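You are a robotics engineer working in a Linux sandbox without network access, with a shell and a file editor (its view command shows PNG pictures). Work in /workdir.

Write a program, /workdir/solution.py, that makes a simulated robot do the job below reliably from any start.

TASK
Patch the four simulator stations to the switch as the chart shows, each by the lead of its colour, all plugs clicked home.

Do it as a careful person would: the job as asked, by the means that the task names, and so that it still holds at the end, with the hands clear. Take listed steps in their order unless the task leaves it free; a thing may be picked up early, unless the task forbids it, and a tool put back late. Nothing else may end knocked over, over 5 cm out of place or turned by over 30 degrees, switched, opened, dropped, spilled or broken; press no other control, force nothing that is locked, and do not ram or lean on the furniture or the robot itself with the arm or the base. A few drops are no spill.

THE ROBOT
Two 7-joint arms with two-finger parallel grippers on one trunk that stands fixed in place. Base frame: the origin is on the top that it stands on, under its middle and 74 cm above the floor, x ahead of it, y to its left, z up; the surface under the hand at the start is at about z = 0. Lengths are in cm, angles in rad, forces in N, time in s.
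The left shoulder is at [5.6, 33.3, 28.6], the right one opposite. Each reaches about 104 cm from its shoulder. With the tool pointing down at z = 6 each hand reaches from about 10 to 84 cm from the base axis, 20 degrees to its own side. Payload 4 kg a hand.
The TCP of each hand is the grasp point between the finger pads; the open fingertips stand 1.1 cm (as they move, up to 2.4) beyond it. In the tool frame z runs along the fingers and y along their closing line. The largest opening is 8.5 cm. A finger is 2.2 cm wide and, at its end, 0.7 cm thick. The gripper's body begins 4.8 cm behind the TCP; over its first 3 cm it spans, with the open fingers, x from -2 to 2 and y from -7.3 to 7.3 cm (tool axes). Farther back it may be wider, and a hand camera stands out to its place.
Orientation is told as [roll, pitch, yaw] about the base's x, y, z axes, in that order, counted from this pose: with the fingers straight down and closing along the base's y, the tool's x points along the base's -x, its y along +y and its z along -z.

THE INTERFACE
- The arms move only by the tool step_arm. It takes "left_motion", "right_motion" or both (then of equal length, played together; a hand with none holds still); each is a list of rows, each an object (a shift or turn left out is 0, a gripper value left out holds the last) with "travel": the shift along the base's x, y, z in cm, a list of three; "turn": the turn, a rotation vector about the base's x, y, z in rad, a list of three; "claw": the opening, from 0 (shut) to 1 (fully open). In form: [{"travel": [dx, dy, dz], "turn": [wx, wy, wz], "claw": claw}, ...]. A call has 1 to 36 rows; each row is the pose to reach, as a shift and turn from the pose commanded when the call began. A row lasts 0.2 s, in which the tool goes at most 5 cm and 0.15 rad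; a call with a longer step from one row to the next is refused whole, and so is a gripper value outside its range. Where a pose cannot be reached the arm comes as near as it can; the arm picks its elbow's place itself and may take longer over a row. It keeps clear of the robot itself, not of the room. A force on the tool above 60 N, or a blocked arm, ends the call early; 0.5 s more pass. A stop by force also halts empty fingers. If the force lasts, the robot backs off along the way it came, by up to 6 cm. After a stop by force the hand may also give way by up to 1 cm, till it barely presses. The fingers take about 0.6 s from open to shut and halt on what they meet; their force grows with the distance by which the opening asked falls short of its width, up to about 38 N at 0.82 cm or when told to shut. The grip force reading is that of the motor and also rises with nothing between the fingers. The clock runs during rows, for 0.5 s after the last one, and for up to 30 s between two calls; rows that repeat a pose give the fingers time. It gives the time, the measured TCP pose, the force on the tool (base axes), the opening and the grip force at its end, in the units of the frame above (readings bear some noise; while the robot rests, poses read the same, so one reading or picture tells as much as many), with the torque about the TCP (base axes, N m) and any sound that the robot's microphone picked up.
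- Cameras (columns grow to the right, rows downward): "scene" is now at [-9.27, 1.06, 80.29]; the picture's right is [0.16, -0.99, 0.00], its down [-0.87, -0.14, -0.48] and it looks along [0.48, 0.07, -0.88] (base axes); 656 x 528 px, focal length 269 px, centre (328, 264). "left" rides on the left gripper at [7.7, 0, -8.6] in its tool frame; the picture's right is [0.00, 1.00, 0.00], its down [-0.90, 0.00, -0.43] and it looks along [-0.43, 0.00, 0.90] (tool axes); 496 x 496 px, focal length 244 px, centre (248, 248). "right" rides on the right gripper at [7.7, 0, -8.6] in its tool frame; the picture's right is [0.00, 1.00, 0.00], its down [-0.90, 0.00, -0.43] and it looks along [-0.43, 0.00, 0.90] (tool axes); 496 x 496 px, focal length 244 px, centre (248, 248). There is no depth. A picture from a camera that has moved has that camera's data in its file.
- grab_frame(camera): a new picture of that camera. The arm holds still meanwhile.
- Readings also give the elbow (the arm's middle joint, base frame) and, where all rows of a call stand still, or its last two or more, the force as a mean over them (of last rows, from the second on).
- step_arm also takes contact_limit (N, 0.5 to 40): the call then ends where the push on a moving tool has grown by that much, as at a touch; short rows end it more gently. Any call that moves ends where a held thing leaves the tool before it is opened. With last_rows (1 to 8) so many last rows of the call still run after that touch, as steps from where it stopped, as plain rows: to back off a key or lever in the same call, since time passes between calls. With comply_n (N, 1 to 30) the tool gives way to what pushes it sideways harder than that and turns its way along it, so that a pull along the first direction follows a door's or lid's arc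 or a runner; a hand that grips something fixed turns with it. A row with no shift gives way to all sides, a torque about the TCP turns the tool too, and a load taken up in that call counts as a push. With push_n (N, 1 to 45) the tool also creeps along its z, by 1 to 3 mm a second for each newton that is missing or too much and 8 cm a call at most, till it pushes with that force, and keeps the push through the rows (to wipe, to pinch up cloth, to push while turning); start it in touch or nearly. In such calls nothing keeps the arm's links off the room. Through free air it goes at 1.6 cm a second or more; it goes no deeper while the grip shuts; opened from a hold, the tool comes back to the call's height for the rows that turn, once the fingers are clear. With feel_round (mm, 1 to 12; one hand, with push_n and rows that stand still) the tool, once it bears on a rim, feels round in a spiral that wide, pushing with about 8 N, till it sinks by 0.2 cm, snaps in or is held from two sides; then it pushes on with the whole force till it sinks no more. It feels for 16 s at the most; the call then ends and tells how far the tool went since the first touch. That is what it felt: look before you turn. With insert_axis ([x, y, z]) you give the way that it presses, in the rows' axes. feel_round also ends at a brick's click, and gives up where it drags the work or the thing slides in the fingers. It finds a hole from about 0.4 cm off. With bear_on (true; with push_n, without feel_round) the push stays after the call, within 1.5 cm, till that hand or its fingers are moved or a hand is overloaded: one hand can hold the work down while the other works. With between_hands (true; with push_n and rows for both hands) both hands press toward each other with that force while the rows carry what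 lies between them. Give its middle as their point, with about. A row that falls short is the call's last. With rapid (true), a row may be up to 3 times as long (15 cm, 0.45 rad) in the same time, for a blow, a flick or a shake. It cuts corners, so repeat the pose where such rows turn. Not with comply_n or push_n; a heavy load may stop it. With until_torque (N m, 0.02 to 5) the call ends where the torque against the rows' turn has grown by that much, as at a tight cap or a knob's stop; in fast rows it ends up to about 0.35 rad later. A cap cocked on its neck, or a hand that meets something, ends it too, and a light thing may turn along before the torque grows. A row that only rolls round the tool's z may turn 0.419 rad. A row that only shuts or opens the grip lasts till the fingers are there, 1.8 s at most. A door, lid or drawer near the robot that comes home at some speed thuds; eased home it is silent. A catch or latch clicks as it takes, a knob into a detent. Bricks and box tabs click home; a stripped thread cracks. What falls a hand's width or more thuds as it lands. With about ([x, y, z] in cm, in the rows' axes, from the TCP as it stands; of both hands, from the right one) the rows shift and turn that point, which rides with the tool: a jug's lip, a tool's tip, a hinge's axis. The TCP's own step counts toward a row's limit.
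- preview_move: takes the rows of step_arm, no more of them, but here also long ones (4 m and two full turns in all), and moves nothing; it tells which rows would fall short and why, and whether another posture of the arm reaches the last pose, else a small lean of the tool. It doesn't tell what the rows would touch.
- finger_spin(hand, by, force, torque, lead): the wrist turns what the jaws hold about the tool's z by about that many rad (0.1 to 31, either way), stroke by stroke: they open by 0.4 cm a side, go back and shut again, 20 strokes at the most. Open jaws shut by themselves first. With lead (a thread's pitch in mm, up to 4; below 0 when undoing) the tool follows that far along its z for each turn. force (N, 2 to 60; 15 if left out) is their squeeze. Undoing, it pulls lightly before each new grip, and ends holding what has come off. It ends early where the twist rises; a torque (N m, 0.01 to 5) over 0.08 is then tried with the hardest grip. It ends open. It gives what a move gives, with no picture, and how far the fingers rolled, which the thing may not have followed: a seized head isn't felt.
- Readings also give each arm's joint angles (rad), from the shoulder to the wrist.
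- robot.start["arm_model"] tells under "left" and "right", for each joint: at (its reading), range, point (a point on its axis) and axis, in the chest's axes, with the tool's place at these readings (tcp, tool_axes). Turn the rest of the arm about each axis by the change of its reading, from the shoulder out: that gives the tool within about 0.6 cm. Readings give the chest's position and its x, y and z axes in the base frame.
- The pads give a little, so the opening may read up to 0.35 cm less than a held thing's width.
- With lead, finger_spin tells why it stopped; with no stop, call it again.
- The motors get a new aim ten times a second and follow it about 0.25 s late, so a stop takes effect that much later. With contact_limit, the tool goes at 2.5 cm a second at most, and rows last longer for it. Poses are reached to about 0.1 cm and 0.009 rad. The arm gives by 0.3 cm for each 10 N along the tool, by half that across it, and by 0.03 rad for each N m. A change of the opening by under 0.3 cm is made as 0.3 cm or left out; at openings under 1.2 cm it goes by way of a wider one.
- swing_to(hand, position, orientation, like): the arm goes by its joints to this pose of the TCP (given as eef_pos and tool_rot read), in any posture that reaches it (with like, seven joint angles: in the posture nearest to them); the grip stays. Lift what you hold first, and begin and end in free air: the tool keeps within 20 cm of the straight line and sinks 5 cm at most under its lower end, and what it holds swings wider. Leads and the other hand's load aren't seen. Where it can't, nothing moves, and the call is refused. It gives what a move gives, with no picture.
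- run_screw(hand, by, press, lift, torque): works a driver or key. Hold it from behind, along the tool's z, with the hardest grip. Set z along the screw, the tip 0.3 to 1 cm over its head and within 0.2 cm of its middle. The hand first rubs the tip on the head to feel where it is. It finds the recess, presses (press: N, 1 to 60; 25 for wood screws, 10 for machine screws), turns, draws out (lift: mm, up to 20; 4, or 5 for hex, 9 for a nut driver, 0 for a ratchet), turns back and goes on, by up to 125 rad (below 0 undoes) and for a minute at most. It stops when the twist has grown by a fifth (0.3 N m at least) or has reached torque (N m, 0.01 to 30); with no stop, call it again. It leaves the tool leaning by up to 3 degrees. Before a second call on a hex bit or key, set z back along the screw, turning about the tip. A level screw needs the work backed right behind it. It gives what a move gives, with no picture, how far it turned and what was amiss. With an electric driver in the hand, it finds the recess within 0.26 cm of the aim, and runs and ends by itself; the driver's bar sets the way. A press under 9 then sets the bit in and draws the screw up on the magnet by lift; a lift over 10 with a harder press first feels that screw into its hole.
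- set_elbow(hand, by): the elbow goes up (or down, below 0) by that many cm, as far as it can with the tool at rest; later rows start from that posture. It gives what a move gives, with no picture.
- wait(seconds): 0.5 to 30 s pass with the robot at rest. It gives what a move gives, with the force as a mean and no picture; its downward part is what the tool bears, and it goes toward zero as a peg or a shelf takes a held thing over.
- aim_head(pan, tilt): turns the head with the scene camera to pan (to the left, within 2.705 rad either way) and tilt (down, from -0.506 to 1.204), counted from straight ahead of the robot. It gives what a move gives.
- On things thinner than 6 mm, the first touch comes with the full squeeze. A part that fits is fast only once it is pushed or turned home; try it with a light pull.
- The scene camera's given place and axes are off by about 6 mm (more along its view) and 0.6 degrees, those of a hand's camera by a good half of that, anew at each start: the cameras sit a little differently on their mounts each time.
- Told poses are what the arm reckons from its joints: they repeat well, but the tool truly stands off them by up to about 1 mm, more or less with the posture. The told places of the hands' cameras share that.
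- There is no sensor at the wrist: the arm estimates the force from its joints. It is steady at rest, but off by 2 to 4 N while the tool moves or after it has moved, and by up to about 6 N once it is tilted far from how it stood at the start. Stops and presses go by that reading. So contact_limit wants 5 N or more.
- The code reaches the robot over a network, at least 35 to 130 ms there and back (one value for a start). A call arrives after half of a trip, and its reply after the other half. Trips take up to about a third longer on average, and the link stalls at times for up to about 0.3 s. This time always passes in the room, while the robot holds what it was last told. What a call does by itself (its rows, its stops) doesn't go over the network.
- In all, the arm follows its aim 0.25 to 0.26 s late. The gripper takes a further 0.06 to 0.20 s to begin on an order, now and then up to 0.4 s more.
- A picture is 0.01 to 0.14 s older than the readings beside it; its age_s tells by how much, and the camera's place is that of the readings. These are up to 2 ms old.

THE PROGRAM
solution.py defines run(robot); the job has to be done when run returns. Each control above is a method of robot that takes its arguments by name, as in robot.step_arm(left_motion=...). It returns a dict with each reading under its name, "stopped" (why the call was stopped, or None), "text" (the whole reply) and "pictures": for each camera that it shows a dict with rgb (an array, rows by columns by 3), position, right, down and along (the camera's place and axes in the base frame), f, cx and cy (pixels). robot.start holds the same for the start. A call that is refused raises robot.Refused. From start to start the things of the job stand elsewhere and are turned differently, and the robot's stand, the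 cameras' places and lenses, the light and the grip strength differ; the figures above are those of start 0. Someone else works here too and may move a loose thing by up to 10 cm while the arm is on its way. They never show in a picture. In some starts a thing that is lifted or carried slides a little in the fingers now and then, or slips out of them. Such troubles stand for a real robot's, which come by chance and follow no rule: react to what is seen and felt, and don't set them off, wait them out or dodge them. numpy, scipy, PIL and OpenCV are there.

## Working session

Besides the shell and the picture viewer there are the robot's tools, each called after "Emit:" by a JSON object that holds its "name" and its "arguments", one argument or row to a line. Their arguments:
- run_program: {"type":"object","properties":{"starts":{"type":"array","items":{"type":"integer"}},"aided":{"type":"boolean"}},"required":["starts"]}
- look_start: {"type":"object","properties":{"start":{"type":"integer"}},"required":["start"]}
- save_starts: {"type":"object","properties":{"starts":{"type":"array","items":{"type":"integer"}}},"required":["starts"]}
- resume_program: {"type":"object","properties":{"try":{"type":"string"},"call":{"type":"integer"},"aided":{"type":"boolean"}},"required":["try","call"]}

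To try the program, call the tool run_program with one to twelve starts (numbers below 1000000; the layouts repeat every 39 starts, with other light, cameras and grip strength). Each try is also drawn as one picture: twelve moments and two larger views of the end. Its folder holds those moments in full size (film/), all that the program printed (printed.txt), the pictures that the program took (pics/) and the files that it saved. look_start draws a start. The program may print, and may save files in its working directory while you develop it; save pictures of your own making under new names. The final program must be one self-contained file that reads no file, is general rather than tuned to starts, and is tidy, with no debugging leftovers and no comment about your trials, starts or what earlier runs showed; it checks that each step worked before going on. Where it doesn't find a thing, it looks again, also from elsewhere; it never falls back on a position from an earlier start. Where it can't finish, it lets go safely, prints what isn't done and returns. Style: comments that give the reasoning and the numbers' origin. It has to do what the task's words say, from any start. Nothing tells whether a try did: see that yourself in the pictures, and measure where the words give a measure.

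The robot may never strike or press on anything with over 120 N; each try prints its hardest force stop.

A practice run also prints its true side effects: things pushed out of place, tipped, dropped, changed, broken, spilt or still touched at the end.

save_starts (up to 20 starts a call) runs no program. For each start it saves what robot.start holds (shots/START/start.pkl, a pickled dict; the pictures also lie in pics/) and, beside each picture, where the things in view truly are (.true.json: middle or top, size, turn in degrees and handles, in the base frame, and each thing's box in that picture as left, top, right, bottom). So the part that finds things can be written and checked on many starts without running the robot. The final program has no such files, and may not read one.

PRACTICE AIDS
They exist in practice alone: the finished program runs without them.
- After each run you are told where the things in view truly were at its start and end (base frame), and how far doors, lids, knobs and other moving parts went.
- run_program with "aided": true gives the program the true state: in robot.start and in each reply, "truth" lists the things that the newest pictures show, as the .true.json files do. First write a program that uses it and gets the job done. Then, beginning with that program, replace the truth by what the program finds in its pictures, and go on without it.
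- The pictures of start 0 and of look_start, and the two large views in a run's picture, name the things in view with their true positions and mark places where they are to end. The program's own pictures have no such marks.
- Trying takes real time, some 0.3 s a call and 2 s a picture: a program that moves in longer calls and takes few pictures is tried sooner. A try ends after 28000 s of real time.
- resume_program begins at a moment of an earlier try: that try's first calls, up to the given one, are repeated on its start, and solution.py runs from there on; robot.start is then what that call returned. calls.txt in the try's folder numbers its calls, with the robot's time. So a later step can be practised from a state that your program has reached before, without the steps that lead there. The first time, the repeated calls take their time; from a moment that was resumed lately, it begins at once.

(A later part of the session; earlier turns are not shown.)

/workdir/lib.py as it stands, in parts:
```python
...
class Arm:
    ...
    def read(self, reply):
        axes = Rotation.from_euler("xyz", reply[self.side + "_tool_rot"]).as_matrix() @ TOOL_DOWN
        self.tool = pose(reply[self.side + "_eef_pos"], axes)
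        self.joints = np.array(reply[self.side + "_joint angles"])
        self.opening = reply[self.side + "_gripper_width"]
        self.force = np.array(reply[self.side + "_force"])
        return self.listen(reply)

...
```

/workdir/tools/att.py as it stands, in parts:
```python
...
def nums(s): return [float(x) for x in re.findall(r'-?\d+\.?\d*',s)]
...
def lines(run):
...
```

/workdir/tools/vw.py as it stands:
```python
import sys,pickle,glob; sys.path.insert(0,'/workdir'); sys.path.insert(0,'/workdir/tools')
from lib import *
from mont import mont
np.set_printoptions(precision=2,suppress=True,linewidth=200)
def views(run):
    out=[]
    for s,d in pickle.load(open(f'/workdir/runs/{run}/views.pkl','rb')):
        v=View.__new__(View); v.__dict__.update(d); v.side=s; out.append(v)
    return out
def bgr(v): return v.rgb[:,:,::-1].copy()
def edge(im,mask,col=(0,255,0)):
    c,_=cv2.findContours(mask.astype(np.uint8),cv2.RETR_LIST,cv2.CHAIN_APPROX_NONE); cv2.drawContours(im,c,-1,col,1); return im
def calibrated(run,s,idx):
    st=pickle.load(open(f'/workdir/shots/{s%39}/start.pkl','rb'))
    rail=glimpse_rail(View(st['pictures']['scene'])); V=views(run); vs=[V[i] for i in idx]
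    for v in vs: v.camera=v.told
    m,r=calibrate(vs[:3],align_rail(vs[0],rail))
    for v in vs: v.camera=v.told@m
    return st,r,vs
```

```bash
cd /workdir && grep -n "SETBACK\|step_arm\|check_hold\|onward" runs/035_start15/log.txt | awk '$2>570 && $2<1000 || $1 ~ /:5[7-9][0-9]/' | cut -c1-260 | head -40; echo; grep "SETBACK\|step_arm\|check_hold\|onward" runs/035_start11/log.txt | awk '$1>1185 && $1<1430' | cut -c1-260 | head -40
```

```text
93: 623.4 #275 v69 onward_route port 0 seat[-0.  1.] run 1.0 way[-0.56 -0.7 ] (0.1s)
94: 627.4 #277 v70 check_hold tip[-0.04 -0.04  0.48] lean45.8 mis 0.07/0.04 at [24.08  1.7   9.09] T[(array([24.2,  1.6,  9.2]), 30, 90, 9.9)] (0.1s)
95: 632.9 #278 v70     step_arm {'contact_limit': 15} stopped in row 6 (left hand): the force on the tool changed by as much as was asked; the commanded pose now lies on the row's line, as far along as the tool got [] ['F[ 1.2 -8.8 -3.2] at[29.39  8.76 11.01] 
96: 632.9 #278 v70 SETBACK in plug_in : the left arm was stopped in row 6 (left hand): the force on the tool changed by as much as was asked; the commanded pose now lies on the row's line, as far along as the tool got  mis 0.07/0.04
104: 711.6 #306 v75 onward_route port 0 seat[-0.  1.] run 1.0 way[-0.6 -0.7] (0.0s)
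105: 715.6 #308 v76 check_hold tip[-0.1  -0.04  0.39] lean53.9 mis 0.07/0.04 at [23.93  1.59  9.11] T[(array([24. ,  1.5,  9.1]), 114, 88, 9.9)] (0.1s)
106: 721.0 #309 v76     step_arm {'contact_limit': 15} stopped in row 6 (left hand): the force on the tool changed by as much as was asked; the commanded pose now lies on the row's line, as far along as the tool got [] ['F[ 2.  -6.9 -2.4] at[29.18  8.67 11.01]
107: 721.0 #309 v76 SETBACK in plug_in : the left arm was stopped in row 6 (left hand): the force on the tool changed by as much as was asked; the commanded pose now lies on the row's line, as far along as the tool got  mis 0.07/0.04
122: 837.1 #355 v86 onward_route port 0 seat[-0.  1.] run 1.0 way[-0.42 -0.7 ] (0.1s)
123: 841.1 #357 v87 check_hold tip[-0.02  0.02  0.34] lean54.6 mis 0.14/0.11 at [24.77  7.42  9.08] T[(array([24.7,  7.4,  9.1]), 117, 84, 10.0)] (0.1s)
124: 843.7 #358 v87     step_arm {'contact_limit': 15} stopped in row 3 (left hand): the force on the tool changed by as much as was asked; the commanded pose now lies on the row's line, as far along as the tool got [] ['F[ 2.9 -5.7 -2. ] at[27.37  7.88 11.16]
125: 843.7 #358 v87 SETBACK in plug_in : the left arm was stopped in row 3 (left hand): the force on the tool changed by as much as was asked; the commanded pose now lies on the row's line, as far along as the tool got  mis 0.14/0.11
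133: 913.3 #385 v92 onward_route port 0 seat[-0.  1.] run 1.0 way[-0.45 -0.7 ] (0.1s)
134: 917.3 #387 v93 check_hold tip[ 0.15 -0.04  0.59] lean37.9 mis 0.09/0.06 at [24.57  7.38  9.07] T[(array([24.7,  7.3,  9. ]), 121, 85, 9.9)] (0.1s)
135: 927.6 #388 v93     step_arm {'contact_limit': 15} None ['heard: pop'] ['F[-0.9 -1.3 -0.1] at[35.59 26.74 10.86] w1.28']
136: 927.6 #389 v94 check_hold tip[ 0.3  -0.07  0.59] lean37.9 mis 0.09/0.04 at [35.55 24.67  8.62] T[(array([35.6, 24.6,  8.5]), 91, 4, 10.4)] (0.1s)
137: 934.1 #391 v94     step_arm {'push_n': 10, 'feel_round': 4, 'insert_axis': [0, 0, -1]} stopped in row 5 (left hand): it sank and bears again, or is held from two sides; the commanded pose is now the measured one ['the left tool went since the first touch:
139: 934.1 #392 v95 check_hold tip[ 0.32 -0.05  0.6 ] lean37.9 mis 0.10/0.08 at [36.64 24.86  7.57] T[(array([36.7, 24.7,  7.5]), 91, 6, 9.4)] (0.1s)
142: 956.2 #414 v95     step_arm {} None ['heard: snap'] ['F[1.3 0.2 6.3] at[36.59 25.3  11.6 ] w0.32']

1211.5 #516 v128 onward_route port 1 seat[-1. -0.] run 4.0 way[0.63 0.  ] (0.0s)
1215.6 #518 v129 check_hold tip[0.2  0.15 0.56] lean38.0 mis 0.10/0.05 at [19.21  0.94  9.07] T[(array([19.2,  0.8,  9.1]), -126, 92, 9.8)] (0.1s)
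1224.8 #519 v129     step_arm {'contact_limit': 15} stopped in row 15 (right hand): the force on the tool changed by as much as was asked; the commanded pose now lies on the row's line, as far along as the tool got [] ['F[-3.2 -3.8 -1.4] at[29.57 16.75 10.31] 
1224.8 #519 v129 SETBACK in plug_in : the right arm was stopped in row 15 (right hand): the force on the tool changed by as much as was asked; the commanded pose now lies on the row's line, as far along as the tool got  mis 0.10/0.05
1280.4 #540 v134 onward_route port 1 seat[-1. -0.] run 4.0 way[0.13 0.  ] (0.0s)
1284.4 #542 v135 check_hold tip[0.05 0.11 0.7 ] lean38.5 mis 0.11/0.05 at [18.94  1.82  9.07] T[(array([19. ,  1.7,  9. ]), -85, 89, 9.9)] (0.1s)
1292.3 #543 v135     step_arm {'contact_limit': 15} stopped in row 13 (right hand): the force on the tool changed by as much as was asked; the commanded pose now lies on the row's line, as far along as the tool got [] ['F[-1.7 -1.9 -1.6] at[29.08 17.09 10.42] 
1292.3 #543 v135 SETBACK in plug_in : the right arm was stopped in row 13 (right hand): the force on the tool changed by as much as was asked; the commanded pose now lies on the row's line, as far along as the tool got  mis 0.11/0.05
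1397.0 #586 v145 onward_route port 1 seat[-1. -0.] run 4.0 way[-0.3  0. ] (0.1s)
1401.1 #588 v146 check_hold tip[0.23 0.1  0.81] lean29.8 mis 0.12/0.06 at [14.09 -0.13  9.02] T[(array([14.2, -0.3,  9. ]), -57, 90, 9.9)] (0.1s)
1411.1 #589 v146     step_arm {'contact_limit': 15} stopped in row 15 (right hand): the held thing left the tool; the commanded pose is now the measured one ['heard: thud'] ['F[-2.4  0.2  2.3] at[29.74 20.06 10.99] w0.00']
1411.1 #589 v146 SETBACK in plug_in : the right arm was stopped in row 15 (right hand): the held thing left the tool; the commanded pose is now the measured one  mis 0.12/0.06
```

```bash
cd /workdir/tools && cat sv.py | head -40; python sv.py '035_start15:65,66,69,70,71,72;035_start11:124,125,128,129,130,131' 4 0.8
```

```text
# sv.py RUN 'idx list (1-based as in the log: vN = picture N)' cols scale [crop x0,y0,x1,y1]
from vw import *
ims=[]
cols=int(sys.argv[2]); k=float(sys.argv[3]); crop=eval(sys.argv[4]) if len(sys.argv)>4 else (0,0,496,496)
for item in sys.argv[1].split(';'):
    run,idx=item.split(':'); V=views(run)
    for i in eval('['+idx+']'):
        im=bgr(V[i-1 if i>0 else i])[crop[1]:crop[3],crop[0]:crop[2]]
        im=cv2.resize(im,None,fx=k,fy=k,interpolation=cv2.INTER_AREA if k<1 else cv2.INTER_CUBIC); cv2.putText(im,f'{run[9:]}:{i}',(3,14),0,.5,(0,0,255),2); ims.append(im)
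mont(ims,cols,'/workdir/v/a.png')
```

View /workdir/v/a.png

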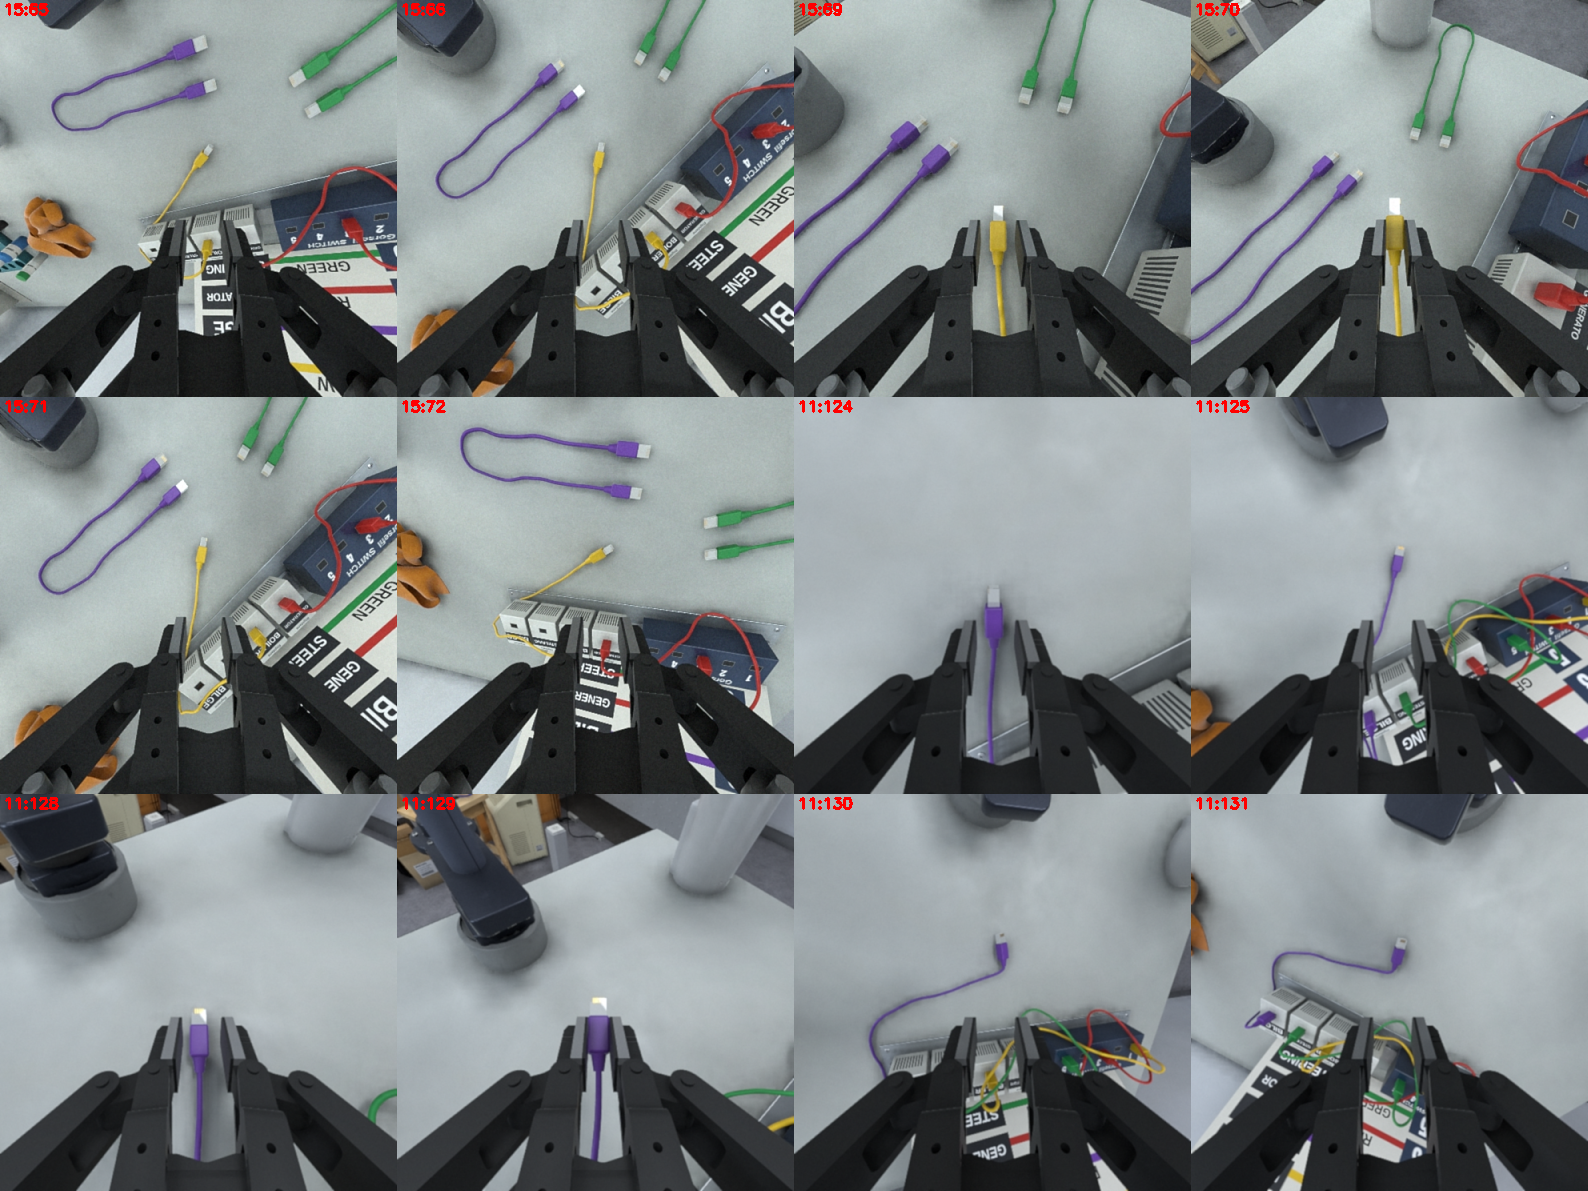

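```bash
cd /workdir && ls runs | sed 's/_.*//' | sort | uniq -c | tail -16 | tr '\n' ' '; cat > tools/lead.py <<'E'
# lead.py RUNS colour: per lead, the first plug's port and the second's fate
import sys,re,glob,os
from att import lines
for a in sys.argv[1].split(','):
  for d in sorted(glob.glob(f'/workdir/runs/{a}_*')):
    r=os.path.basename(d)
    if not os.path.exists(d+'/log.txt'): continue
    try: o,row=lines(r)
    except Exception as e: continue
    L=[l for l in o if len(l.split())>2 and l.split()[2]==sys.argv[2]]
    oks=[i for i,l in enumerate(L) if ' OK' in l]
    if not oks: continue
    i=oks[0]; f=L[i]
    def pos(l): 
        m=re.search(r'\((-?\d+),(-?\d+)([^)]*)\) h(\S+) p\S+ r(\S+)',l); return m and f'({m[1]},{int(m[2])-row[1]:.0f}{m[3]}) h{m[4]} r{m[5]}'
    port=lambda l: re.findall(r'p\d[FBLR]',l)[-1]
    rest=L[i+1:oks[1]+1] if len(oks)>1 else L[i+1:]
    ends=[re.sub(r'.*(w\d\.\d\d|p\d[FBLR]|spot\(\S*\))','',l).strip() for l in rest]
    ends=[re.sub(r'est\(\S*\) |^\d+ v\d+ \w+ | ?ref| ?tug','',e).replace('plug_in-','') for e in ends if e]
    print(port(f),r[1:3]+'/'+r[9:],pos(f),'->',rest and pos(rest[0]),port(rest[-1]) if len(oks)>1 else 'FAIL',' '.join(ends)[:70])
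E
cd tools; python lead.py 024,028,029,030,031,032,033,035 pur | sort
```

```text
      1 020       1 021      12 022       1 023      12 024       1 025       1 026       1 027       1 028       1 029       1 030       1 031       1 032      12 033       1 034      12 035 p1F 33/16 (-18,-13) h125 r-0 -> (-25,-11) h-155 r90 p8F CLASS OK
p1F 33/31 (-17,-14) h80 r-0 -> (-25,-9) h-155 r90 p8R OK
p1F 33/33 (-16,4) h-172 r-0 -> (-4,11,z6.0) h-162 r32 FAIL CLASS MISSED LEFT MOVED 0.62/0.33 MOVED 0.67/0.47 MISSED MISSED MISSED
p1F 33/36 (-21,-13) h124 r-0 -> (-10,-4) h154 r90 p8R PREVIEW CLASS CLASS laid OK
p1F 33/7 (-13,-9) h114 r-0 -> (-22,-3) h-178 r-0 p8F OK
p1F 33/8 (-11,-5) h100 r-0 -> (-16,2) h-172 r90 p8F CLASS OK
p1F 35/14 (-26,-10) h-176 r0 -> (-17,-11) h141 r90 p8F PREVIEW LEFT MET OK
p1F 35/16 (-18,-12) h129 r-0 -> (-25,-11) h-154 r0 p8F OK
p1F 35/21 (-22,-15) h-174 r-0 -> (-19,-9) h-147 r0 p8F OK
p1F 35/24 (-13,-3) h66 r-0 -> (-9,1) h-113 r90 p8F touch CLASS OFFPORT laid OK
p8F 24/0 (-15,-9) h98 r-0 -> (-10,-8) h102 r90 p1L OK
p8F 24/1 (-14,-21) h113 r-6 -> (-18,-23) h153 r90 FAIL 
p8F 24/10 (-17,-18) h96 r-0 -> (-21,-18) h133 r0 p1F OK
p8F 24/13 (-23,-12) h114 r-0 -> (-18,-11) h119 r90 p1L NOWAY OK
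p8F 24/17 (-19,-12) h89 r0 -> (-14,-12) h104 r-0 p1R OK
p8F 24/2 (-22,-15) h88 r-0 -> (-16,-15) h114 r90 p1L OK
p8F 24/4 (-6,-6) h85 r-0 -> (-11,-5) h81 r-0 p1F CLASS PREVIEW laid OK
p8F 24/5 (-13,-13) h91 r-0 -> (-8,-13) h114 r90 p1F CLASS OK
p8F 24/6 (-19,-2) h81 r0 -> (-11,-15) h124 r0 p1F OK
p8F 24/7 (-13,-9) h113 r-0 -> (-16,-11) h113 r90 p1F CLASS OK
p8F 24/8 (-14,-7) h104 r-0 -> (-11,-6) h131 r-0 FAIL CLASS ASKEW laid CLASS laid CLASS
p8F 24/9 (-9,-17) h99 r-0 -> (-13,-17) h113 r-0 p1F NOSNAP push_home-touch OK
p8F 33/1 (-18,-23) h112 r-0 -> (-14,-21) h143 r-0 p1F CLASS OK
p8F 33/17 (-15,-12) h85 r-0 -> (-19,-12) h121 r90 p1F CLASS OK
p8F 33/19 (-20,-16) h114 r-0 -> (-15,-15) h133 r-0 p1F OK
p8F 33/2 (-22,-15) h88 r-0 -> (-12,-20) h145 r0 p1F OK
p8F 33/20 (-14,-15) h71 r-0 -> (-20,-16) h162 r-0 p1F OK
p8F 33/9 (-9,-17) h99 r-0 -> (-14,-18) h133 r90 p1L OK
p8F 35/11 (-20,-21) h97 r-0 -> (-13,-19) h147 r90 FAIL CLASS laid touch touch laid LEFT touch touch MET LEFT ASKEW CLASS MISS
p8F 35/12 (-20,-19) h118 r-0 -> (-12,-20) h147 r-0 p1F OK
p8F 35/19 (-20,-16) h114 r-0 -> (-15,-16) h133 r-0 p1F NOSNAP OK
p8F 35/22 (-16,-22) h66 r-0 -> (-19,-21) h142 r90 FAIL CLASS laid OFFPORT
p8F 35/28 (-17,-18) h85 r-0 -> (-21,-18) h139 r90 FAIL CLASS SLIP ASKEW MOVED 0.79/0.68
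p8F 35/31 (-17,-14) h78 r-0 -> (-20,-14) h127 r90 p1F OK
p8R 35/33 (-19,-11) h-133 r90 -> (-17,-1) h158 r90 FAIL CLASS OFFPORT laid OFFPORT OFFPORT OFFPORT OFFPORT OFFPORT OFFPORT OFF
```

```bash
cd /workdir/tools; python lead.py 024,028,029,030,031,032,033,035 yel | sort
```

```text
p0F 33/31 (-6,-18) h83 r-0 -> None FAIL NEITHER NEITHER NEITHER NEITHER NEITHER NEITHER NEITHER NEITHER NEITHE
p0L 33/16 (-1,-12,z7.2) h76 r-16 -> (18,-13,z17.7) h-93 r-44 FAIL MOVED nofit touch NEITHER NEITHER MISSED NEITHER MISSED NEITHER NEITHE
p6F 24/0 (-5,-4,z1.9) h114 r-3 -> (-15,-8) h126 r90 p0F NOCLICK CLASS laid CLASS laid OK
p6F 24/1 (-8,-5) h88 r-0 -> (-13,-5) h115 r-1 p0F CLASS push_home-touch CLASS laid CLASS OK
p6F 24/10 (-8,-11) h103 r-0 -> (-13,-13) h129 r-0 p0L CLASS OK
p6F 24/17 (-7,-16) h78 r0 -> (-13,-14) h126 r-0 FAIL CLASS laid
p6F 24/2 (-9,-11) h57 r0 -> (-14,-8) h117 r-10 FAIL CLASS
p6F 24/4 (-8,-17) h71 r-0 -> (-14,-14) h129 r90 p0L CLASS CLASS OK
p6F 24/5 (-11,-10) h120 r0 -> (-7,-7) h120 r0 p0F MET MET MET laid CLASS laid CLASS OK
p6F 24/6 (-8,-13) h69 r0 -> (-12,-12) h119 r-0 p0L CLASS OK
p6F 24/9 (-8,-5) h76 r-0 -> (-12,-3) h112 r-0 p0L CLASS CLASS OK look-NOTFOUND
p6F 33/1 (-8,-5) h89 r0 -> (-13,-5) h115 r-1 p0L CLASS OK
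p6F 33/17 (-7,-16) h75 r0 -> (-12,-15) h123 r-0 p0R CLASS OK
p6F 33/19 (-13,-8) h100 r-7 -> (-4,-7,z3.5) h106 r28 FAIL MET NOCLICK CLASS laid CLASS CLASS
p6F 33/2 (-4,-12,z4.0) h172 r5 -> (-11,-9) h103 r0 p0L CLASS laid CLASS CLASS laid NOSNAP NOSNAP NOCLICK MET NOSNAP OK
p6F 33/20 (-6,-9) h88 r0 -> (-11,-9) h119 r-0 p0F CLASS CLASS laid CLASS CLASS MET CLASS NEITHER CLASS touch touch touch
p6F 33/33 (-7,-13) h83 r-0 -> (-13,-8) h103 r90 p0L OK
p6F 33/36 (-7,-18) h80 r0 -> (-12,-17) h124 r90 p0L OK
p6F 33/7 (-7,-16) h102 r-0 -> (-12,-17) h124 r90 p0L OK
p6F 33/8 (-8,-13) h92 r0 -> (-12,-13) h116 r25 p0F ASKEW laid CLASS CLASS CLASS CLASS NEITHER CLASS CLASS CLASS CLASS tou
p6F 33/9 (-8,-4) h69 r0 -> (-12,-3) h112 r-0 p0L CLASS OK
p6F 35/11 (-8,-13) h68 r-0 -> (-12,-11) h104 r-0 p0L CLASS laid OFFPORT OFFPORT OK
p6F 35/12 (-7,-10) h105 r0 -> (-12,-12) h123 r90 p0L OK
p6F 35/14 (-7,-9) h99 r-0 -> (-12,-10) h119 r-0 p0F touch touch touch laid touch touch CLASS OK
p6F 35/15 (-15,-11) h135 r-2 -> (-12,-10) h122 r-0 p0L CLASS touch touch laid touch POP#388 NOSNAP OK
p6F 35/16 (-7,-19) h80 r0 -> (-12,-18) h128 r-0 p0L CLASS OK
p6F 35/19 (-7,-10,z1.1) h-171 r0 -> (-14,-5) h108 r90 p0F CLASS OK
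p6F 35/21 (-8,-12) h99 r-0 -> (-14,-11) h119 r-0 p0L CLASS OK
p6F 35/22 (-8,-11) h99 r-0 -> (-14,-13) h130 r90 p0L CLASS OK
p6F 35/24 (-7,-13) h102 r0 -> (-12,-14) h123 r90 p0L OK
p6F 35/28 (-8,-12) h85 r-0 -> (-13,-12) h122 r-0 p0F SLIP CLASS OK
p6F 35/31 (-6,-18) h83 r0 -> (-11,-17) h128 r-0 p0L OK
p6F 35/33 (-7,-13) h83 r-0 -> (-14,-8) h108 r90 p0L OK
p6R 24/13 (-10,1) h119 r90 -> (-5,-1) h105 r-24 p0F laid OK
```

```bash
cd /workdir/tools && python sv.py '035_start22:26,28,31,40,150,151,177,178,185,186;035_start28:97,100,101,105,106,116' 4 0.8; grep "SETBACK\|step_arm" ../runs/035_start22/log.txt | awk '$1>1310 && $1<1460' | cut -c1-20,60-330 | sed 's/the force on the tool changed.*got//' | head; grep "SETBACK\|step_arm" ../runs/035_start28/log.txt | awk '$1>930 && $1<1110' | cut -c1-20,60-330| sed 's/the force on the tool changed.*got//' | head
```

```text
1329.9 #630 v177     in row 3 (right hand):  [] ['F[ 2.5 -1.7  2.5] at[15.91 18.3   4.11] w2.41']
1329.9 #630 v177 SETg over the green plug  mis 0.28/0.08
1365.2 #650 v184     in row 3 (right hand):  [] ['F[ 0.2 -1.5  2.1] at[17.44 18.66  3.65] w2.41']
1365.2 #650 v184 SETg over the green plug  mis 0.34/0.07
1397.6 #667 v189     in row 4 (right hand):  [] ['F[ 0.8 -1.2  1.8] at[16.13 18.75  4.09] w2.41']
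1397.6 #667 v189 SETg over the green plug  mis 0.41/0.07
 950.9 #412 v101 SETed to 1.52 cm, not squarely on the green boot  mis 0.13/0.09
 983.9 #430 v106     in row 3 (right hand):  [] ['F[ 3.  -4.   5.8] at[ 8.96 10.62  3.64] w2.44']
 983.9 #430 v106 SETg over the green plug  mis 0.23/0.14
1016.6 #446 v111     in row 3 (right hand):  [] ['F[ 3.8 -2.7  4. ] at[ 9.03 10.84  3.48] w2.44']
1016.6 #446 v111 SETg over the green plug  mis 0.17/0.11
1056.8 #468 v116 SETed to 1.48 cm, not squarely on the green boot  mis 0.13/0.08
1095.9 #488 v121     in row 3 (right hand):  [] ['F[ 4.4 -2.3  4.9] at[ 9.05 10.77  3.66] w2.44']
1095.9 #488 v121 SETg over the green plug  mis 0.23/0.13
```

View /workdir/v/a.png

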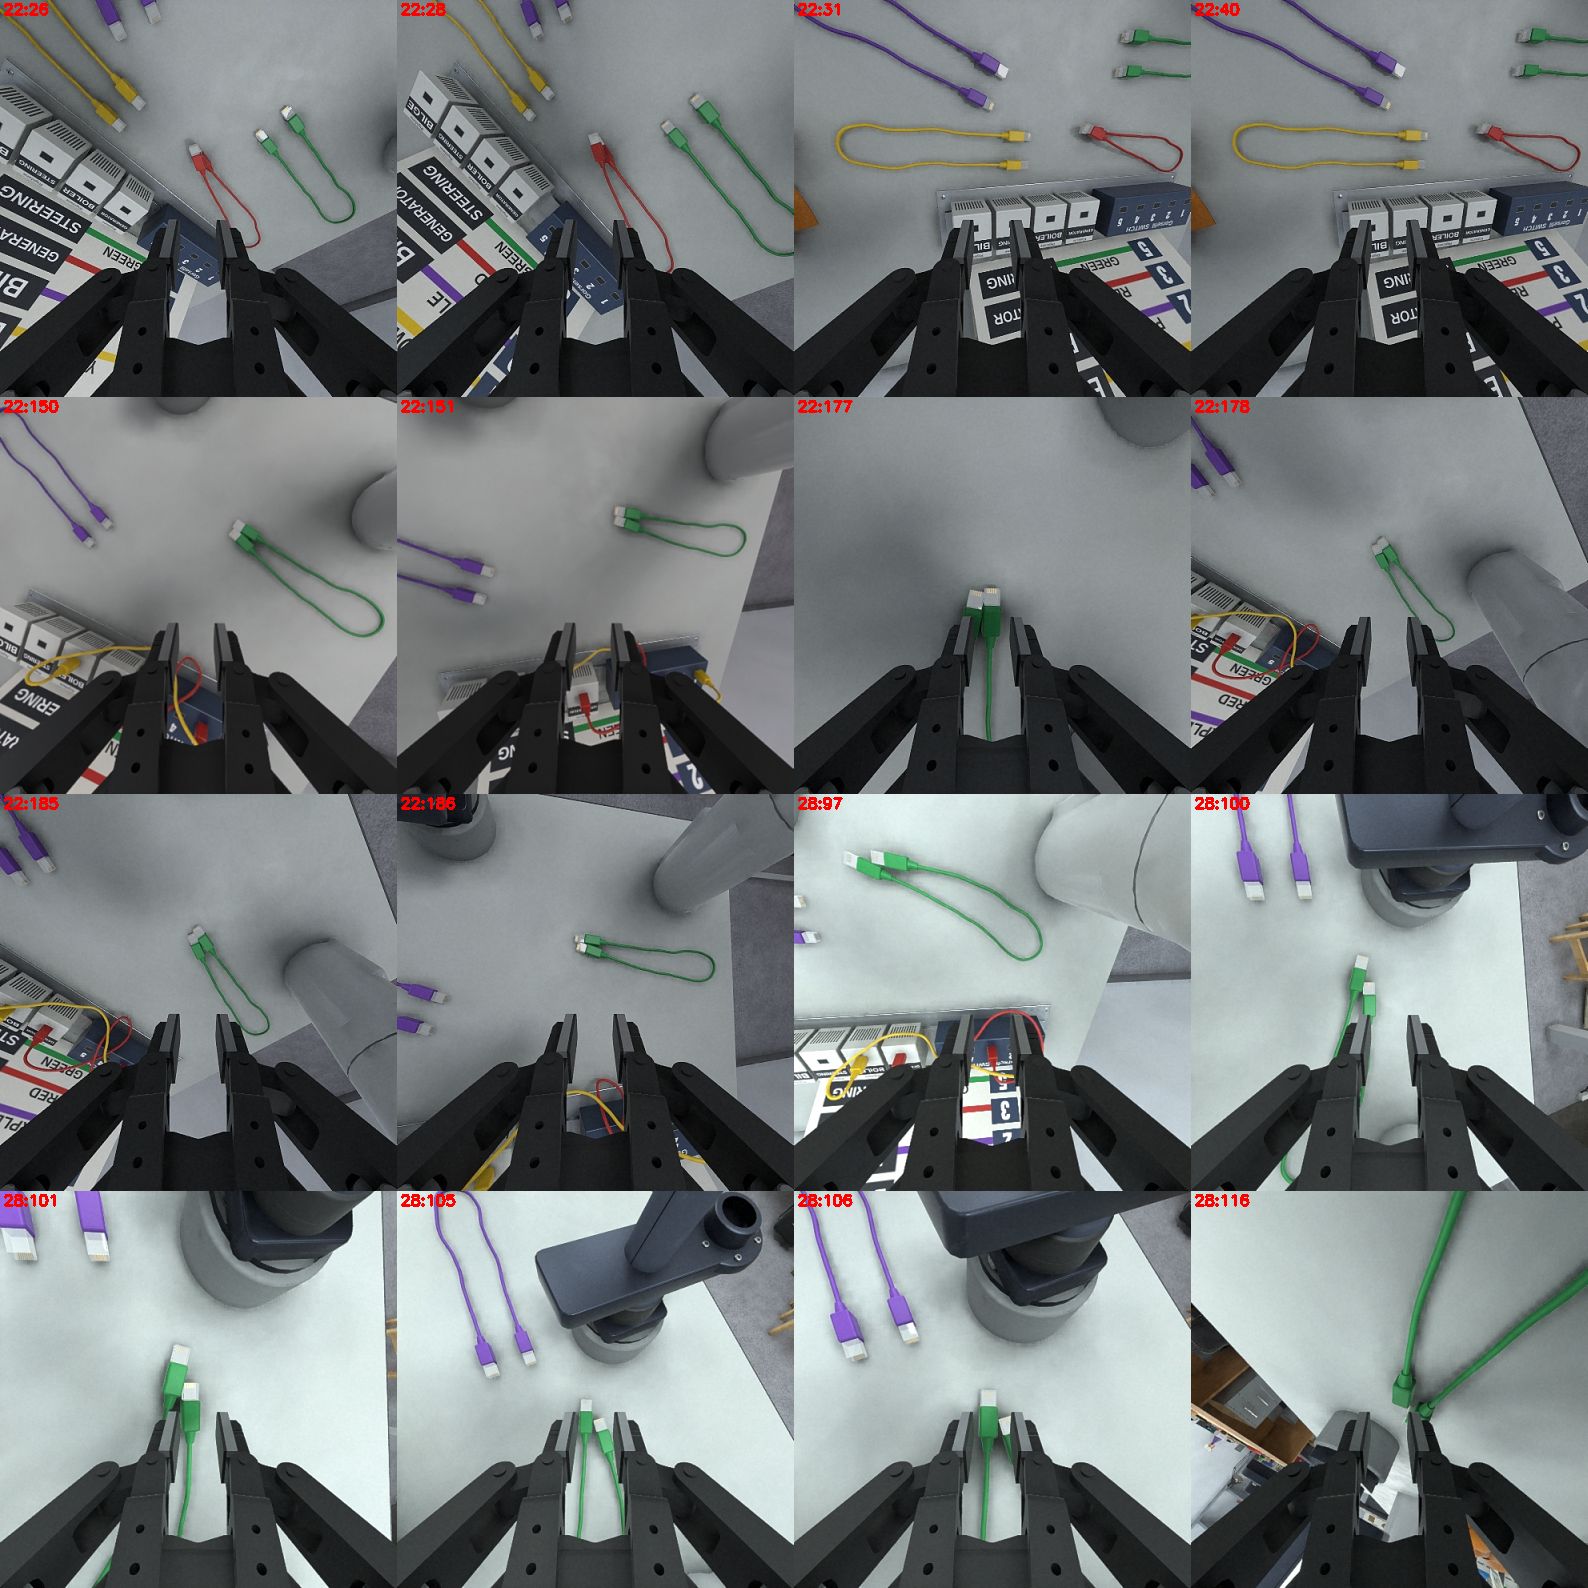

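```bash
cd /workdir && cat > tools/met.py <<'E'
import sys,re,glob,os,numpy as np
from att import nums
for a in sys.argv[1].split(','):
  for d in sorted(glob.glob(f'/workdir/runs/{a}_*')):
    L=open(d+'/log.txt').read().split('\n'); seen=[]
    for i,l in enumerate(L):
        if 'survey' in l: row=nums(l.split('survey')[1])[:2]
        if 'way_to' in l and 'none' not in l: w=l
        if 'met something' in l:
            s=L[i-1]; la=[x for x in L[i-4:i] if 'look_again' in x]
            if not la or 'F[' not in s: continue
            p=nums(la[-1].split('look_again')[1]); F=nums(s.split("'F[")[1])
            if any(np.hypot(p[0]-q[0],p[1]-q[1])<3 for q in seen): continue
            seen.append(p)
            lean=float(re.search(r'lean (\S+)',w)[1]); ro=re.search(r'roll (\S+)',w)[1]
            tipz=F[5]-2.4*np.sin(np.radians(abs(lean)))-1.1*abs(np.cos(np.radians(lean)))
            print(os.path.basename(d)[1:].replace('_start','/'),l.split()[2],l.split('the ')[-1].split()[0][:3],'(%.1f,%.1f,%.1f) h%.0f r%.0f'%(p[0]-row[0],p[1]-row[1],p[2],np.degrees(np.arctan2(p[4],p[3])),p[6]),re.search(r'(left|right)',w)[1][0],lean,ro,'corner z %.1f'%tipz,'F',F[:3])
E
cd tools; python met.py 033,034,035
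```

```text
33/16 v209 yel (-0.2,13.6,8.1) h42 r38 r 24.0 0.07 corner z 9.3 F [-2.7, -1.4, 3.7]
33/17 v17 gre (-14.8,9.5,0.5) h-111 r0 l 24.0 0.00 corner z 1.3 F [1.1, 3.9, 4.3]
33/19 v75 gre (1.3,-0.0,7.5) h101 r9 r 38.0 -0.03 corner z 8.0 F [0.3, -1.4, 6.7]
33/19 v145 yel (-3.0,-6.2,5.7) h97 r-2 r 46.0 -0.11 corner z 6.6 F [-0.7, -0.7, 3.7]
33/2 v182 yel (0.0,13.4,7.8) h146 r-40 r 24.0 -0.06 corner z 8.4 F [-1.3, -0.8, 1.9]
33/20 v99 yel (-14.1,-8.4,0.6) h125 r1 r 24.0 -0.04 corner z 0.6 F [1.5, 1.4, 1.3]
33/31 v42 yel (-6.3,-17.7,0.6) h84 r0 l -48.0 -0.13 corner z 0.6 F [-1.2, -1.6, 1.9]
33/36 v47 red (-9.2,4.6,1.1) h-115 r-1 l 54.0 -0.28 corner z 2.0 F [1.7, 0.3, 3.6]
34/19 v17 red (-7.6,5.3,0.7) h-103 r0 r 70.0 0.00 corner z 0.5 F [-1.3, 1.9, 1.7]
35/11 v163 pur (-6.4,4.0,2.2) h134 r9 r 24.0 0.08 corner z 3.3 F [-1.2, 2.9, 2.8]
35/12 v63 yel (-7.4,-10.6,0.6) h106 r-0 r 54.0 -0.13 corner z 0.4 F [0.6, -0.6, 0.3]
35/14 v186 pur (-7.0,-18.4,0.8) h-113 r89 r 62.0 0.13 corner z 1.3 F [-3.6, -3.6, 2.2]
35/15 v40 yel (-6.6,-10.2,0.7) h96 r0 l 54.0 -0.13 corner z 0.7 F [0.2, -2.4, 0.6]
35/19 v98 yel (-3.8,-7.1,4.3) h103 r-7 r 30.0 -0.19 corner z 5.5 F [-1.2, -0.1, 2.1]
35/21 v27 red (-11.6,2.1,0.7) h-125 r-0 l 38.0 -0.00 corner z 0.8 F [-0.6, 1.0, 2.5]
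35/22 v20 red (-6.4,-0.4,0.7) h-99 r0 r 70.0 0.13 corner z 0.8 F [-0.9, -2.0, 1.3]
35/22 v62 red (-11.0,-4.1,1.9) h-118 r164 r -62.0 -0.41 corner z 2.0 F [0.8, -1.6, -0.1]
35/22 v99 yel (-7.0,-16.8,0.7) h87 r-0 l 38.0 -0.13 corner z 0.7 F [0.1, -3.2, -2.9]
35/22 v177 gre (-26.4,1.4,0.7) h-98 r1 r 70.0 -0.13 corner z 1.5 F [2.5, -1.7, 2.5]
35/22 v260 gre (-28.6,-1.4,0.7) h-100 r-0 r 70.0 -0.13 corner z 1.5 F [0.9, -1.7, 1.1]
35/28 v106 gre (-23.7,-6.5,0.7) h-117 r-0 r 54.0 -0.13 corner z 1.1 F [3.0, -4.0, 5.8]
35/31 v55 gre (-19.3,1.6,0.5) h-64 r-0 l 100.0 -0.41 corner z 0.3 F [0.2, -2.0, 1.2]
35/33 v73 pur (-19.1,-6.3,0.8) h-151 r-0 r 38.0 -0.00 corner z 1.2 F [0.0, 2.0, 0.5]
```

```bash
cd /workdir && sed -n 1,208p src/g_plug.py
```

```text
# ---------------------------------------------------------------- seeing the plugs

def _ring(x, radius):
    return [(x, radius * np.cos(a), radius * np.sin(a)) for a in np.arange(8) * np.pi / 4]


_CORNERS = np.array(list(product((-1, 1), repeat=3)))
# Convex parts of a plug, as points in its frame; the boot's edges are rounded by 2 mm.
BOOT = np.vstack([_CORNERS * (BOOT_HALF - 0.17 * (1 - keep)) for keep in np.eye(3)])
RELIEF = np.array(_ring(-BOOT_HALF[0], 0.52) + _ring(-BOOT_HALF[0] - RELIEF_LENGTH, 0.27))
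STUB = np.array(_ring(-BOOT_HALF[0], CORD_RADIUS) + _ring(-BOOT_HALF[0] - 2.0, CORD_RADIUS))
NOSE = _CORNERS * [NOSE_LENGTH / 2, 0.65, 0.4] + (BOOT_HALF[0] + NOSE_LENGTH / 2) * X
COLOURED = 0.12                 # a lead's strength is 0.3 to 0.9, the bench's under 0.05
FREE = np.array([2.0, 2.0, 2.0, 1.0, 1.0, 1.0])         # how far a fit may stray from its guess

Sighting = namedtuple("Sighting", "pose misfit unfilled")


def _inside(view, points, pixels):
    """How far each pixel lies inside the outline of a convex part, in pixels."""
    outline = view.project(points)
    outline = outline[cv2.convexHull(outline.astype(np.float32), returnPoints=False)[:, 0]]
    edges = np.roll(outline, -1, 0) - outline
    normals = unit(np.c_[-edges[:, 1], edges[:, 0]] + 1e-9)
    return (pixels @ normals.T - (outline * normals).sum(1)).min(1)


def _covered(view, plug, pixels):
    """How far each pixel would have the plug's colour; seen from the front, the nose hides some of it."""
    depth = np.max([_inside(view, placed(plug, part), pixels) for part in (BOOT, RELIEF, STUB)], 0)
    if (view.camera[:3, 3] - plug[:3, 3]) @ plug[:3, 0] > BOOT_HALF[0]:
        depth = np.minimum(depth, -_inside(view, placed(plug, NOSE), pixels))
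    return 0.5 + 0.5 * np.tanh(depth / max(1.0, view.scale_at(plug[:3, 3]) / 12))


def _evidence(view, colour, plug):
    """Pixels round the plug, how far each has its colour, and their weights; None if it is mostly hidden."""
    scale = view.scale_at(plug[:3, 3])
    stride = int(scale / 12) + 1
    outline = view.project(placed(plug, np.vstack([BOOT, RELIEF])))
    low, high = np.int_(outline.min(0) - 0.9 * scale), np.int_(outline.max(0) + 0.9 * scale)
    size = np.array(view.rgb.shape[1::-1])
    if (low < -0.9 * scale).any() or (high > size + 0.9 * scale).any():
        return None
    low, high = np.maximum(low, 0), np.minimum(high, size)
    pixels = np.mgrid[low[0]:high[0]:stride, low[1]:high[1]:stride].reshape(2, -1).T
    at = pixels[:, 1], pixels[:, 0]
    strength = view.colours[colour][at]
    own = strength > COLOURED
    others = np.any([image[at] > COLOURED for name, image in view.colours.items() if name != colour], 0)
    known = (view.unhidden[at] > 0) & ~others
    if known[_covered(view, plug, pixels) > 0.5].mean() < 0.5:
        return None
    full = 0.85 * np.percentile(strength[own], 60) if own.any() else 1.0
    return pixels, np.minimum(strength / full, 1), (known | own) * stride / 12


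def _shares(plug, view, pixels, filled, weights):
    """The shares of the boot's outline that are unfilled or spill over, and that are unfilled."""
    covered = _covered(view, plug, pixels)
    near = _inside(view, placed(plug, BOOT), pixels) > -0.35 * view.scale_at(plug[:3, 3])
    errors = np.array([np.abs(covered - filled), np.maximum(covered - filled, 0)])
    return errors @ (weights * near) / (covered @ (weights * near) + 1e-6)


def fit_plug(views, colour, guess, leeway=FREE, rounds=2):
    """The pose whose outline best fills the colour in the views; None if no view shows the place.

    The misfit is the worst view's share of the outline that is unfilled or spills over.
    A cord behind the plug also spills over, so the unfilled share is given by itself, too.
    """
    plug = guess

    def misfit(change):
        moved = nudged(guess, change)
        errors = [weights * (_covered(view, moved, pixels) - filled) for view, pixels, filled, weights in seen]
        return np.r_[np.concatenate(errors), 0.15 * change / leeway]

    change = np.zeros(6)
    for _ in range(rounds):
        seen = [(view, *found) for view in views for found in [_evidence(view, colour, plug)] if found]
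        if not seen:
            return None
        change = least_squares(misfit, change + 1e-3, x_scale=0.2, max_nfev=14, ftol=1e-3).x
        plug = nudged(guess, change)
    return Sighting(plug, *np.max([_shares(plug, *evidence) for evidence in seen], 0))


def unfilled_share(view, colour, plug):
    """How much of a plug's outline lacks its colour in a view; None if the view doesn't show the place."""
    found = _evidence(view, colour, plug)
    return found and _shares(plug, view, *found)[1]


def showing(views, colour, plug):
    """The views that show a plug at this pose."""
    return [view for view in views for share in [unfilled_share(view, colour, plug)] if share is not None and share < 0.3]


def _thick_places(views, colour, is_open):
    """Points where all views that can see them show the colour as thick as a boot, the likeliest first."""
    radii = [ndimage.distance_transform_edt(view.colours[colour] > COLOURED).astype(np.float32) for view in views]
    places = []
    for view, radius in zip(views, radii):
        smooth = ndimage.gaussian_filter(radius, 1.5)
        rows, columns = np.nonzero((smooth == ndimage.maximum_filter(smooth, 9)) & (radius > 2.9))
        for pixel in zip(columns, rows):
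            points = view.at_height(np.array(pixel), np.arange(0.3, min(view.camera[2, 3] - 8, 24), 0.15)[:, None])
            votes, voters = 0, 0
            for other, other_radius in zip(views, radii):
                depth = (points - other.camera[:3, 3]) @ other.camera[:3, 2]
                cm = other.sample(points[None], other_radius)[0] * depth / other.focal
                sees = (other.sample(points[None], other.unhidden)[0] > 0) & is_open(points, other.camera[:3, 3])
                votes = votes + sees * np.where((cm > 0.42) & (cm < 1.15), np.minimum(cm, 0.75), -1.0)
                voters = voters + sees
            votes = np.where(voters > 1, votes, 0)
            if len(points) and votes.max() > 1.0:
                places.append((votes.max(), points[votes > votes.max() - 0.03].mean(0)))
    kept = []
    for _, place in sorted(places, key=lambda item: -item[0]):
        if all(np.linalg.norm(place - other) > 1.2 for other in kept):
            kept.append(place)
    return kept


def _likely_noses(views, colour, place):
    """The nose's two likeliest directions: colour goes on behind the boot, and ends before it."""
    k = np.arange(300) + 0.5
    rise = 1 - k / 150
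    noses = np.c_[np.sqrt(1 - rise ** 2)[:, None] * np.c_[np.cos(2.39996 * k), np.sin(2.39996 * k)], rise]
    along, signs = np.array([(-2.6, 1), (-2.1, 1), (-1.6, 1), (0.9, 1), (1.9, -1), (2.4, -1)]).T
    points = place + noses[:, None] * along[:, None]
    scores = sum(np.minimum(view.sample(points, cv2.GaussianBlur(view.colours[colour], (0, 0), 1)), 0.3) @ signs
                 for view in views)
    best = noses[scores.argmax()]
    return best, noses[np.where(noses @ best < 0.7, scores, -np.inf).argmax()]


def find_plugs(views, colour, is_open):
    """The plugs of a colour that two or more views agree on, the surest first.

    is_open(points, eye) tells where a plug could be and be seen from the eye.
    """
    found = []
    for place in _thick_places(views, colour, is_open)[:6]:
        clear = [view for view in views if is_open(place[None], view.camera[:3, 3])[0]]
        guesses = [plug_pose(place, nose, unit(Z + 1e-3 * X - nose[2] * nose)) for nose in _likely_noses(clear, colour, place)]
        guesses = [pose(place, Rotation.from_matrix(guess[:3, :3]).as_matrix()) for guess in guesses]
        fits = [fit for guess in guesses for fit in [fit_plug(clear, colour, guess, rounds=1)] if fit]
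        if fits:
            best = min(fits, key=lambda fit: fit.misfit).pose
            fits = [fit_plug(clear, colour, best @ pose([0, 0, 0], turn(roll * X))) for roll in (0, np.pi / 4)]
            found += sorted(filter(None, fits), key=lambda fit: fit.misfit)[:1]
    kept = []
    for fit in sorted(found, key=lambda fit: fit.misfit):
        place = fit.pose[:3, 3]
        if (fit.misfit < 0.3 and sum(is_open(place[None], view.camera[:3, 3])[0] for view in views) > 1
                and all(np.linalg.norm(place - other.pose[:3, 3]) > 1.1 for other in kept)):
            kept.append(fit)
    return kept


def lying_on(views, grid):
    """{(upper, lower): votes} for leads that cross on a fine grid of the bench; the lower one is seen cut in two."""
    votes = Counter()
    for view in views:
        pieces, near = {}, {}
        for colour, strength in view.colours.items():
            labels = ndimage.label(view.sample(grid, strength) > COLOURED, np.ones((3, 3)))[0]
            pieces[colour] = labels * (np.bincount(labels.ravel())[labels] > 40)        # specks are mixed colours
            near[colour] = ndimage.maximum_filter(pieces[colour] > 0, 13)
        for pair in combinations(pieces, 2):
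            crossings, count = ndimage.label(near[pair[0]] & near[pair[1]])
            for crossing in range(1, count + 1):
                first, second = (len(set(pieces[colour][crossings == crossing]) - {0}) for colour in pair)
                if min(first, second) > 0 and first != second:
                    votes[pair if first < second else pair[::-1]] += 1
    return votes


def cord_points(views, colour, grid, is_open):
    """The points of a grid at which three views or more show a lead's colour, and none that sees them shows none."""
    def near(view, mask, points):
        return view.sample(points, cv2.dilate(np.uint8(mask), np.ones((4, 4), np.uint8))) > 0

    points = grid[sum(np.uint8(near(view, view.colours[colour] > COLOURED, grid)) for view in views) > 2][:30000]
    if not len(points):
        return points
    hits, missed = 0, False
    for view in views:
        sees = (view.sample(points[None], view.unhidden)[0] > 0) & is_open(points, view.camera[:3, 3])
        hits = hits + (sees & near(view, view.colours[colour] > COLOURED, points[None])[0])
        missed = missed | (sees & ~near(view, np.max(list(view.colours.values()), 0) > COLOURED, points[None])[0])
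    return points[(hits > 2) & ~missed]


def cord_pieces(points):
    """(middle, direction) of the places where the points form a thin line."""
    pieces = []
    for point in points:
        if all(np.linalg.norm(point - middle) > 1.2 for middle, _ in pieces):
            around = points[np.linalg.norm(points - point, axis=1) < 1.8]
            middle = around.mean(0)
            _, spreads, axes = np.linalg.svd((around - middle) / np.sqrt(len(around)), full_matrices=False)
            if len(around) > 8 and spreads[0] > 0.8 and spreads[1] < 0.4:       # a line of that length spreads by 1.0
                pieces.append((middle, axes[0]))
    return pieces
```

```bash
cd /workdir && awk '$1>955 && $1<1330' runs/035_start15/log.txt | cut -c1-230 | head -40; cd tools; python sv.py '035_start15:96,97,98,99,102,103,106,108,110,112,116,117' 4 0.8
```

```text
 956.2 #414 v95     step_arm {} None ['heard: snap'] ['F[1.3 0.2 6.3] at[36.59 25.3  11.6 ] w0.32']
 957.1 #415 v95 press_down snap (0.0s)
 957.1 #415 v95 push_from_behind done (0.0s)
 957.1 #415 v95 push_home DONE yellow 0 (0.3s)
 967.7 #419 v95 withdraw to [36.54 34.15 26.02] (0.0s)
 984.6 #428 v98 unfilled_share yellow [36.57 24.61] 0.16 (0.0s)
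 984.6 #428 v98 unfilled_share yellow [36.57 24.61] 0.27 (0.0s)
 984.6 #428 v98 unfilled_share yellow [36.57 24.61] 0.14 (0.0s)
 984.6 #428 v98 in_port yellow 0 [ 0.06 -0.    0.04] 0.56/0.25 T[(array([36.7, 24.6,  6.8]), 90, 1, 8.6)] (0.1s)
 984.6 #428 v98 unfilled_share red [36.61 17.81] 0.21 (0.0s)
 984.6 #428 v98 unfilled_share red [36.61 17.81] 0.46 (0.0s)
 984.6 #428 v98 unfilled_share red [36.61 17.81] 0.08 (0.0s)
 984.6 #428 v98 in_port red 2 [ 0.01 -0.01  0.12] 0.24/0.21 T[(array([36.7, 17.8,  6.8]), 91, 0, 8.6)] (0.1s)
 995.5 #435 v101 unfilled_share red [36.69  3.81] 0.11 (0.0s)
 995.5 #435 v101 unfilled_share red [36.69  3.81] 0.1 (0.0s)
 995.5 #435 v101 unfilled_share red [36.69  3.81] 0.04 (0.0s)
 995.5 #435 v101 in_port red 5 [-0.03  0.07 -0.02] 0.15/0.08 T[(array([36.7,  3.9,  6.8]), 90, 3, 8.7)] (0.2s)
 995.5 #435 v101 unfilled_share yellow [36.72 -1.79] 0.99 (0.0s)
 995.5 #435 v101 unfilled_share yellow [36.72 -1.79] 0.99 (0.0s)
 995.5 #435 v101 unfilled_share yellow [36.72 -1.79] 0.76 (0.0s)
 995.5 #435 v101 PRINT the yellow plug has come out of its port
 995.5 #435 v101 inspect filled [0, 2, 5] latches 3 (1.1s)
1040.6 #466 v115 look_for yellow left [] T[(array([43.5, -4.7,  1.9]), -55, 24, 4.0)] (6.9s)
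1054.7 #476 v120 cord_holds 0 (1.7s)
1054.7 #476 v120 SETBACK in pull_cord : neither arm can take the yellow plug or its cord  mis 0.69/0.63
1057.1 #477 v120 withdraw to [23.31 -1.77 16.47] (0.0s)
1102.3 #508 v134 look_for yellow left [] T[(array([43.5, -4.7,  1.9]), -55, 24, 4.0)] (6.7s)
1116.0 #518 v139 cord_holds 0 (1.5s)
1116.0 #518 v139 SETBACK in pull_cord : neither arm can take the yellow plug or its cord  mis 0.69/0.63
1118.3 #519 v139 withdraw to [23.34 -1.76 16.45] (0.0s)
1161.4 #550 v153 look_for yellow left [] T[(array([43.5, -4.7,  1.9]), -55, 24, 4.0)] (6.0s)
1175.3 #560 v158 cord_holds 8 (1.9s)
1175.3 #560 v158 pull [27.96  9.01 15.46] nose[ 0.67  0.74 -0.09] roll0 lean 80 to [15.5  -1.92  2.6 ] (0.1s)
1194.6 #564 v158 SETBACK in pull_cord : the fingers missed the yellow cord  mis 0.70/0.63
1199.8 #566 v158 withdraw to [19.18  8.85 17.73] (0.0s)
1251.4 #598 v172 look_for yellow left [] T[(array([43.5, -4.7,  1.9]), -55, 24, 4.0)] (5.3s)
1265.7 #608 v177 cord_holds 2 (1.4s)
1265.7 #608 v177 SETBACK in pull_cord : neither arm can take the yellow plug or its cord  mis 0.69/0.63
1268.0 #609 v177 withdraw to [23.33 -1.75 16.48] (0.0s)
1312.7 #640 v191 look_for yellow left [] T[(array([43.5, -4.7,  1.9]), -55, 24, 4.0)] (7.5s)
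```

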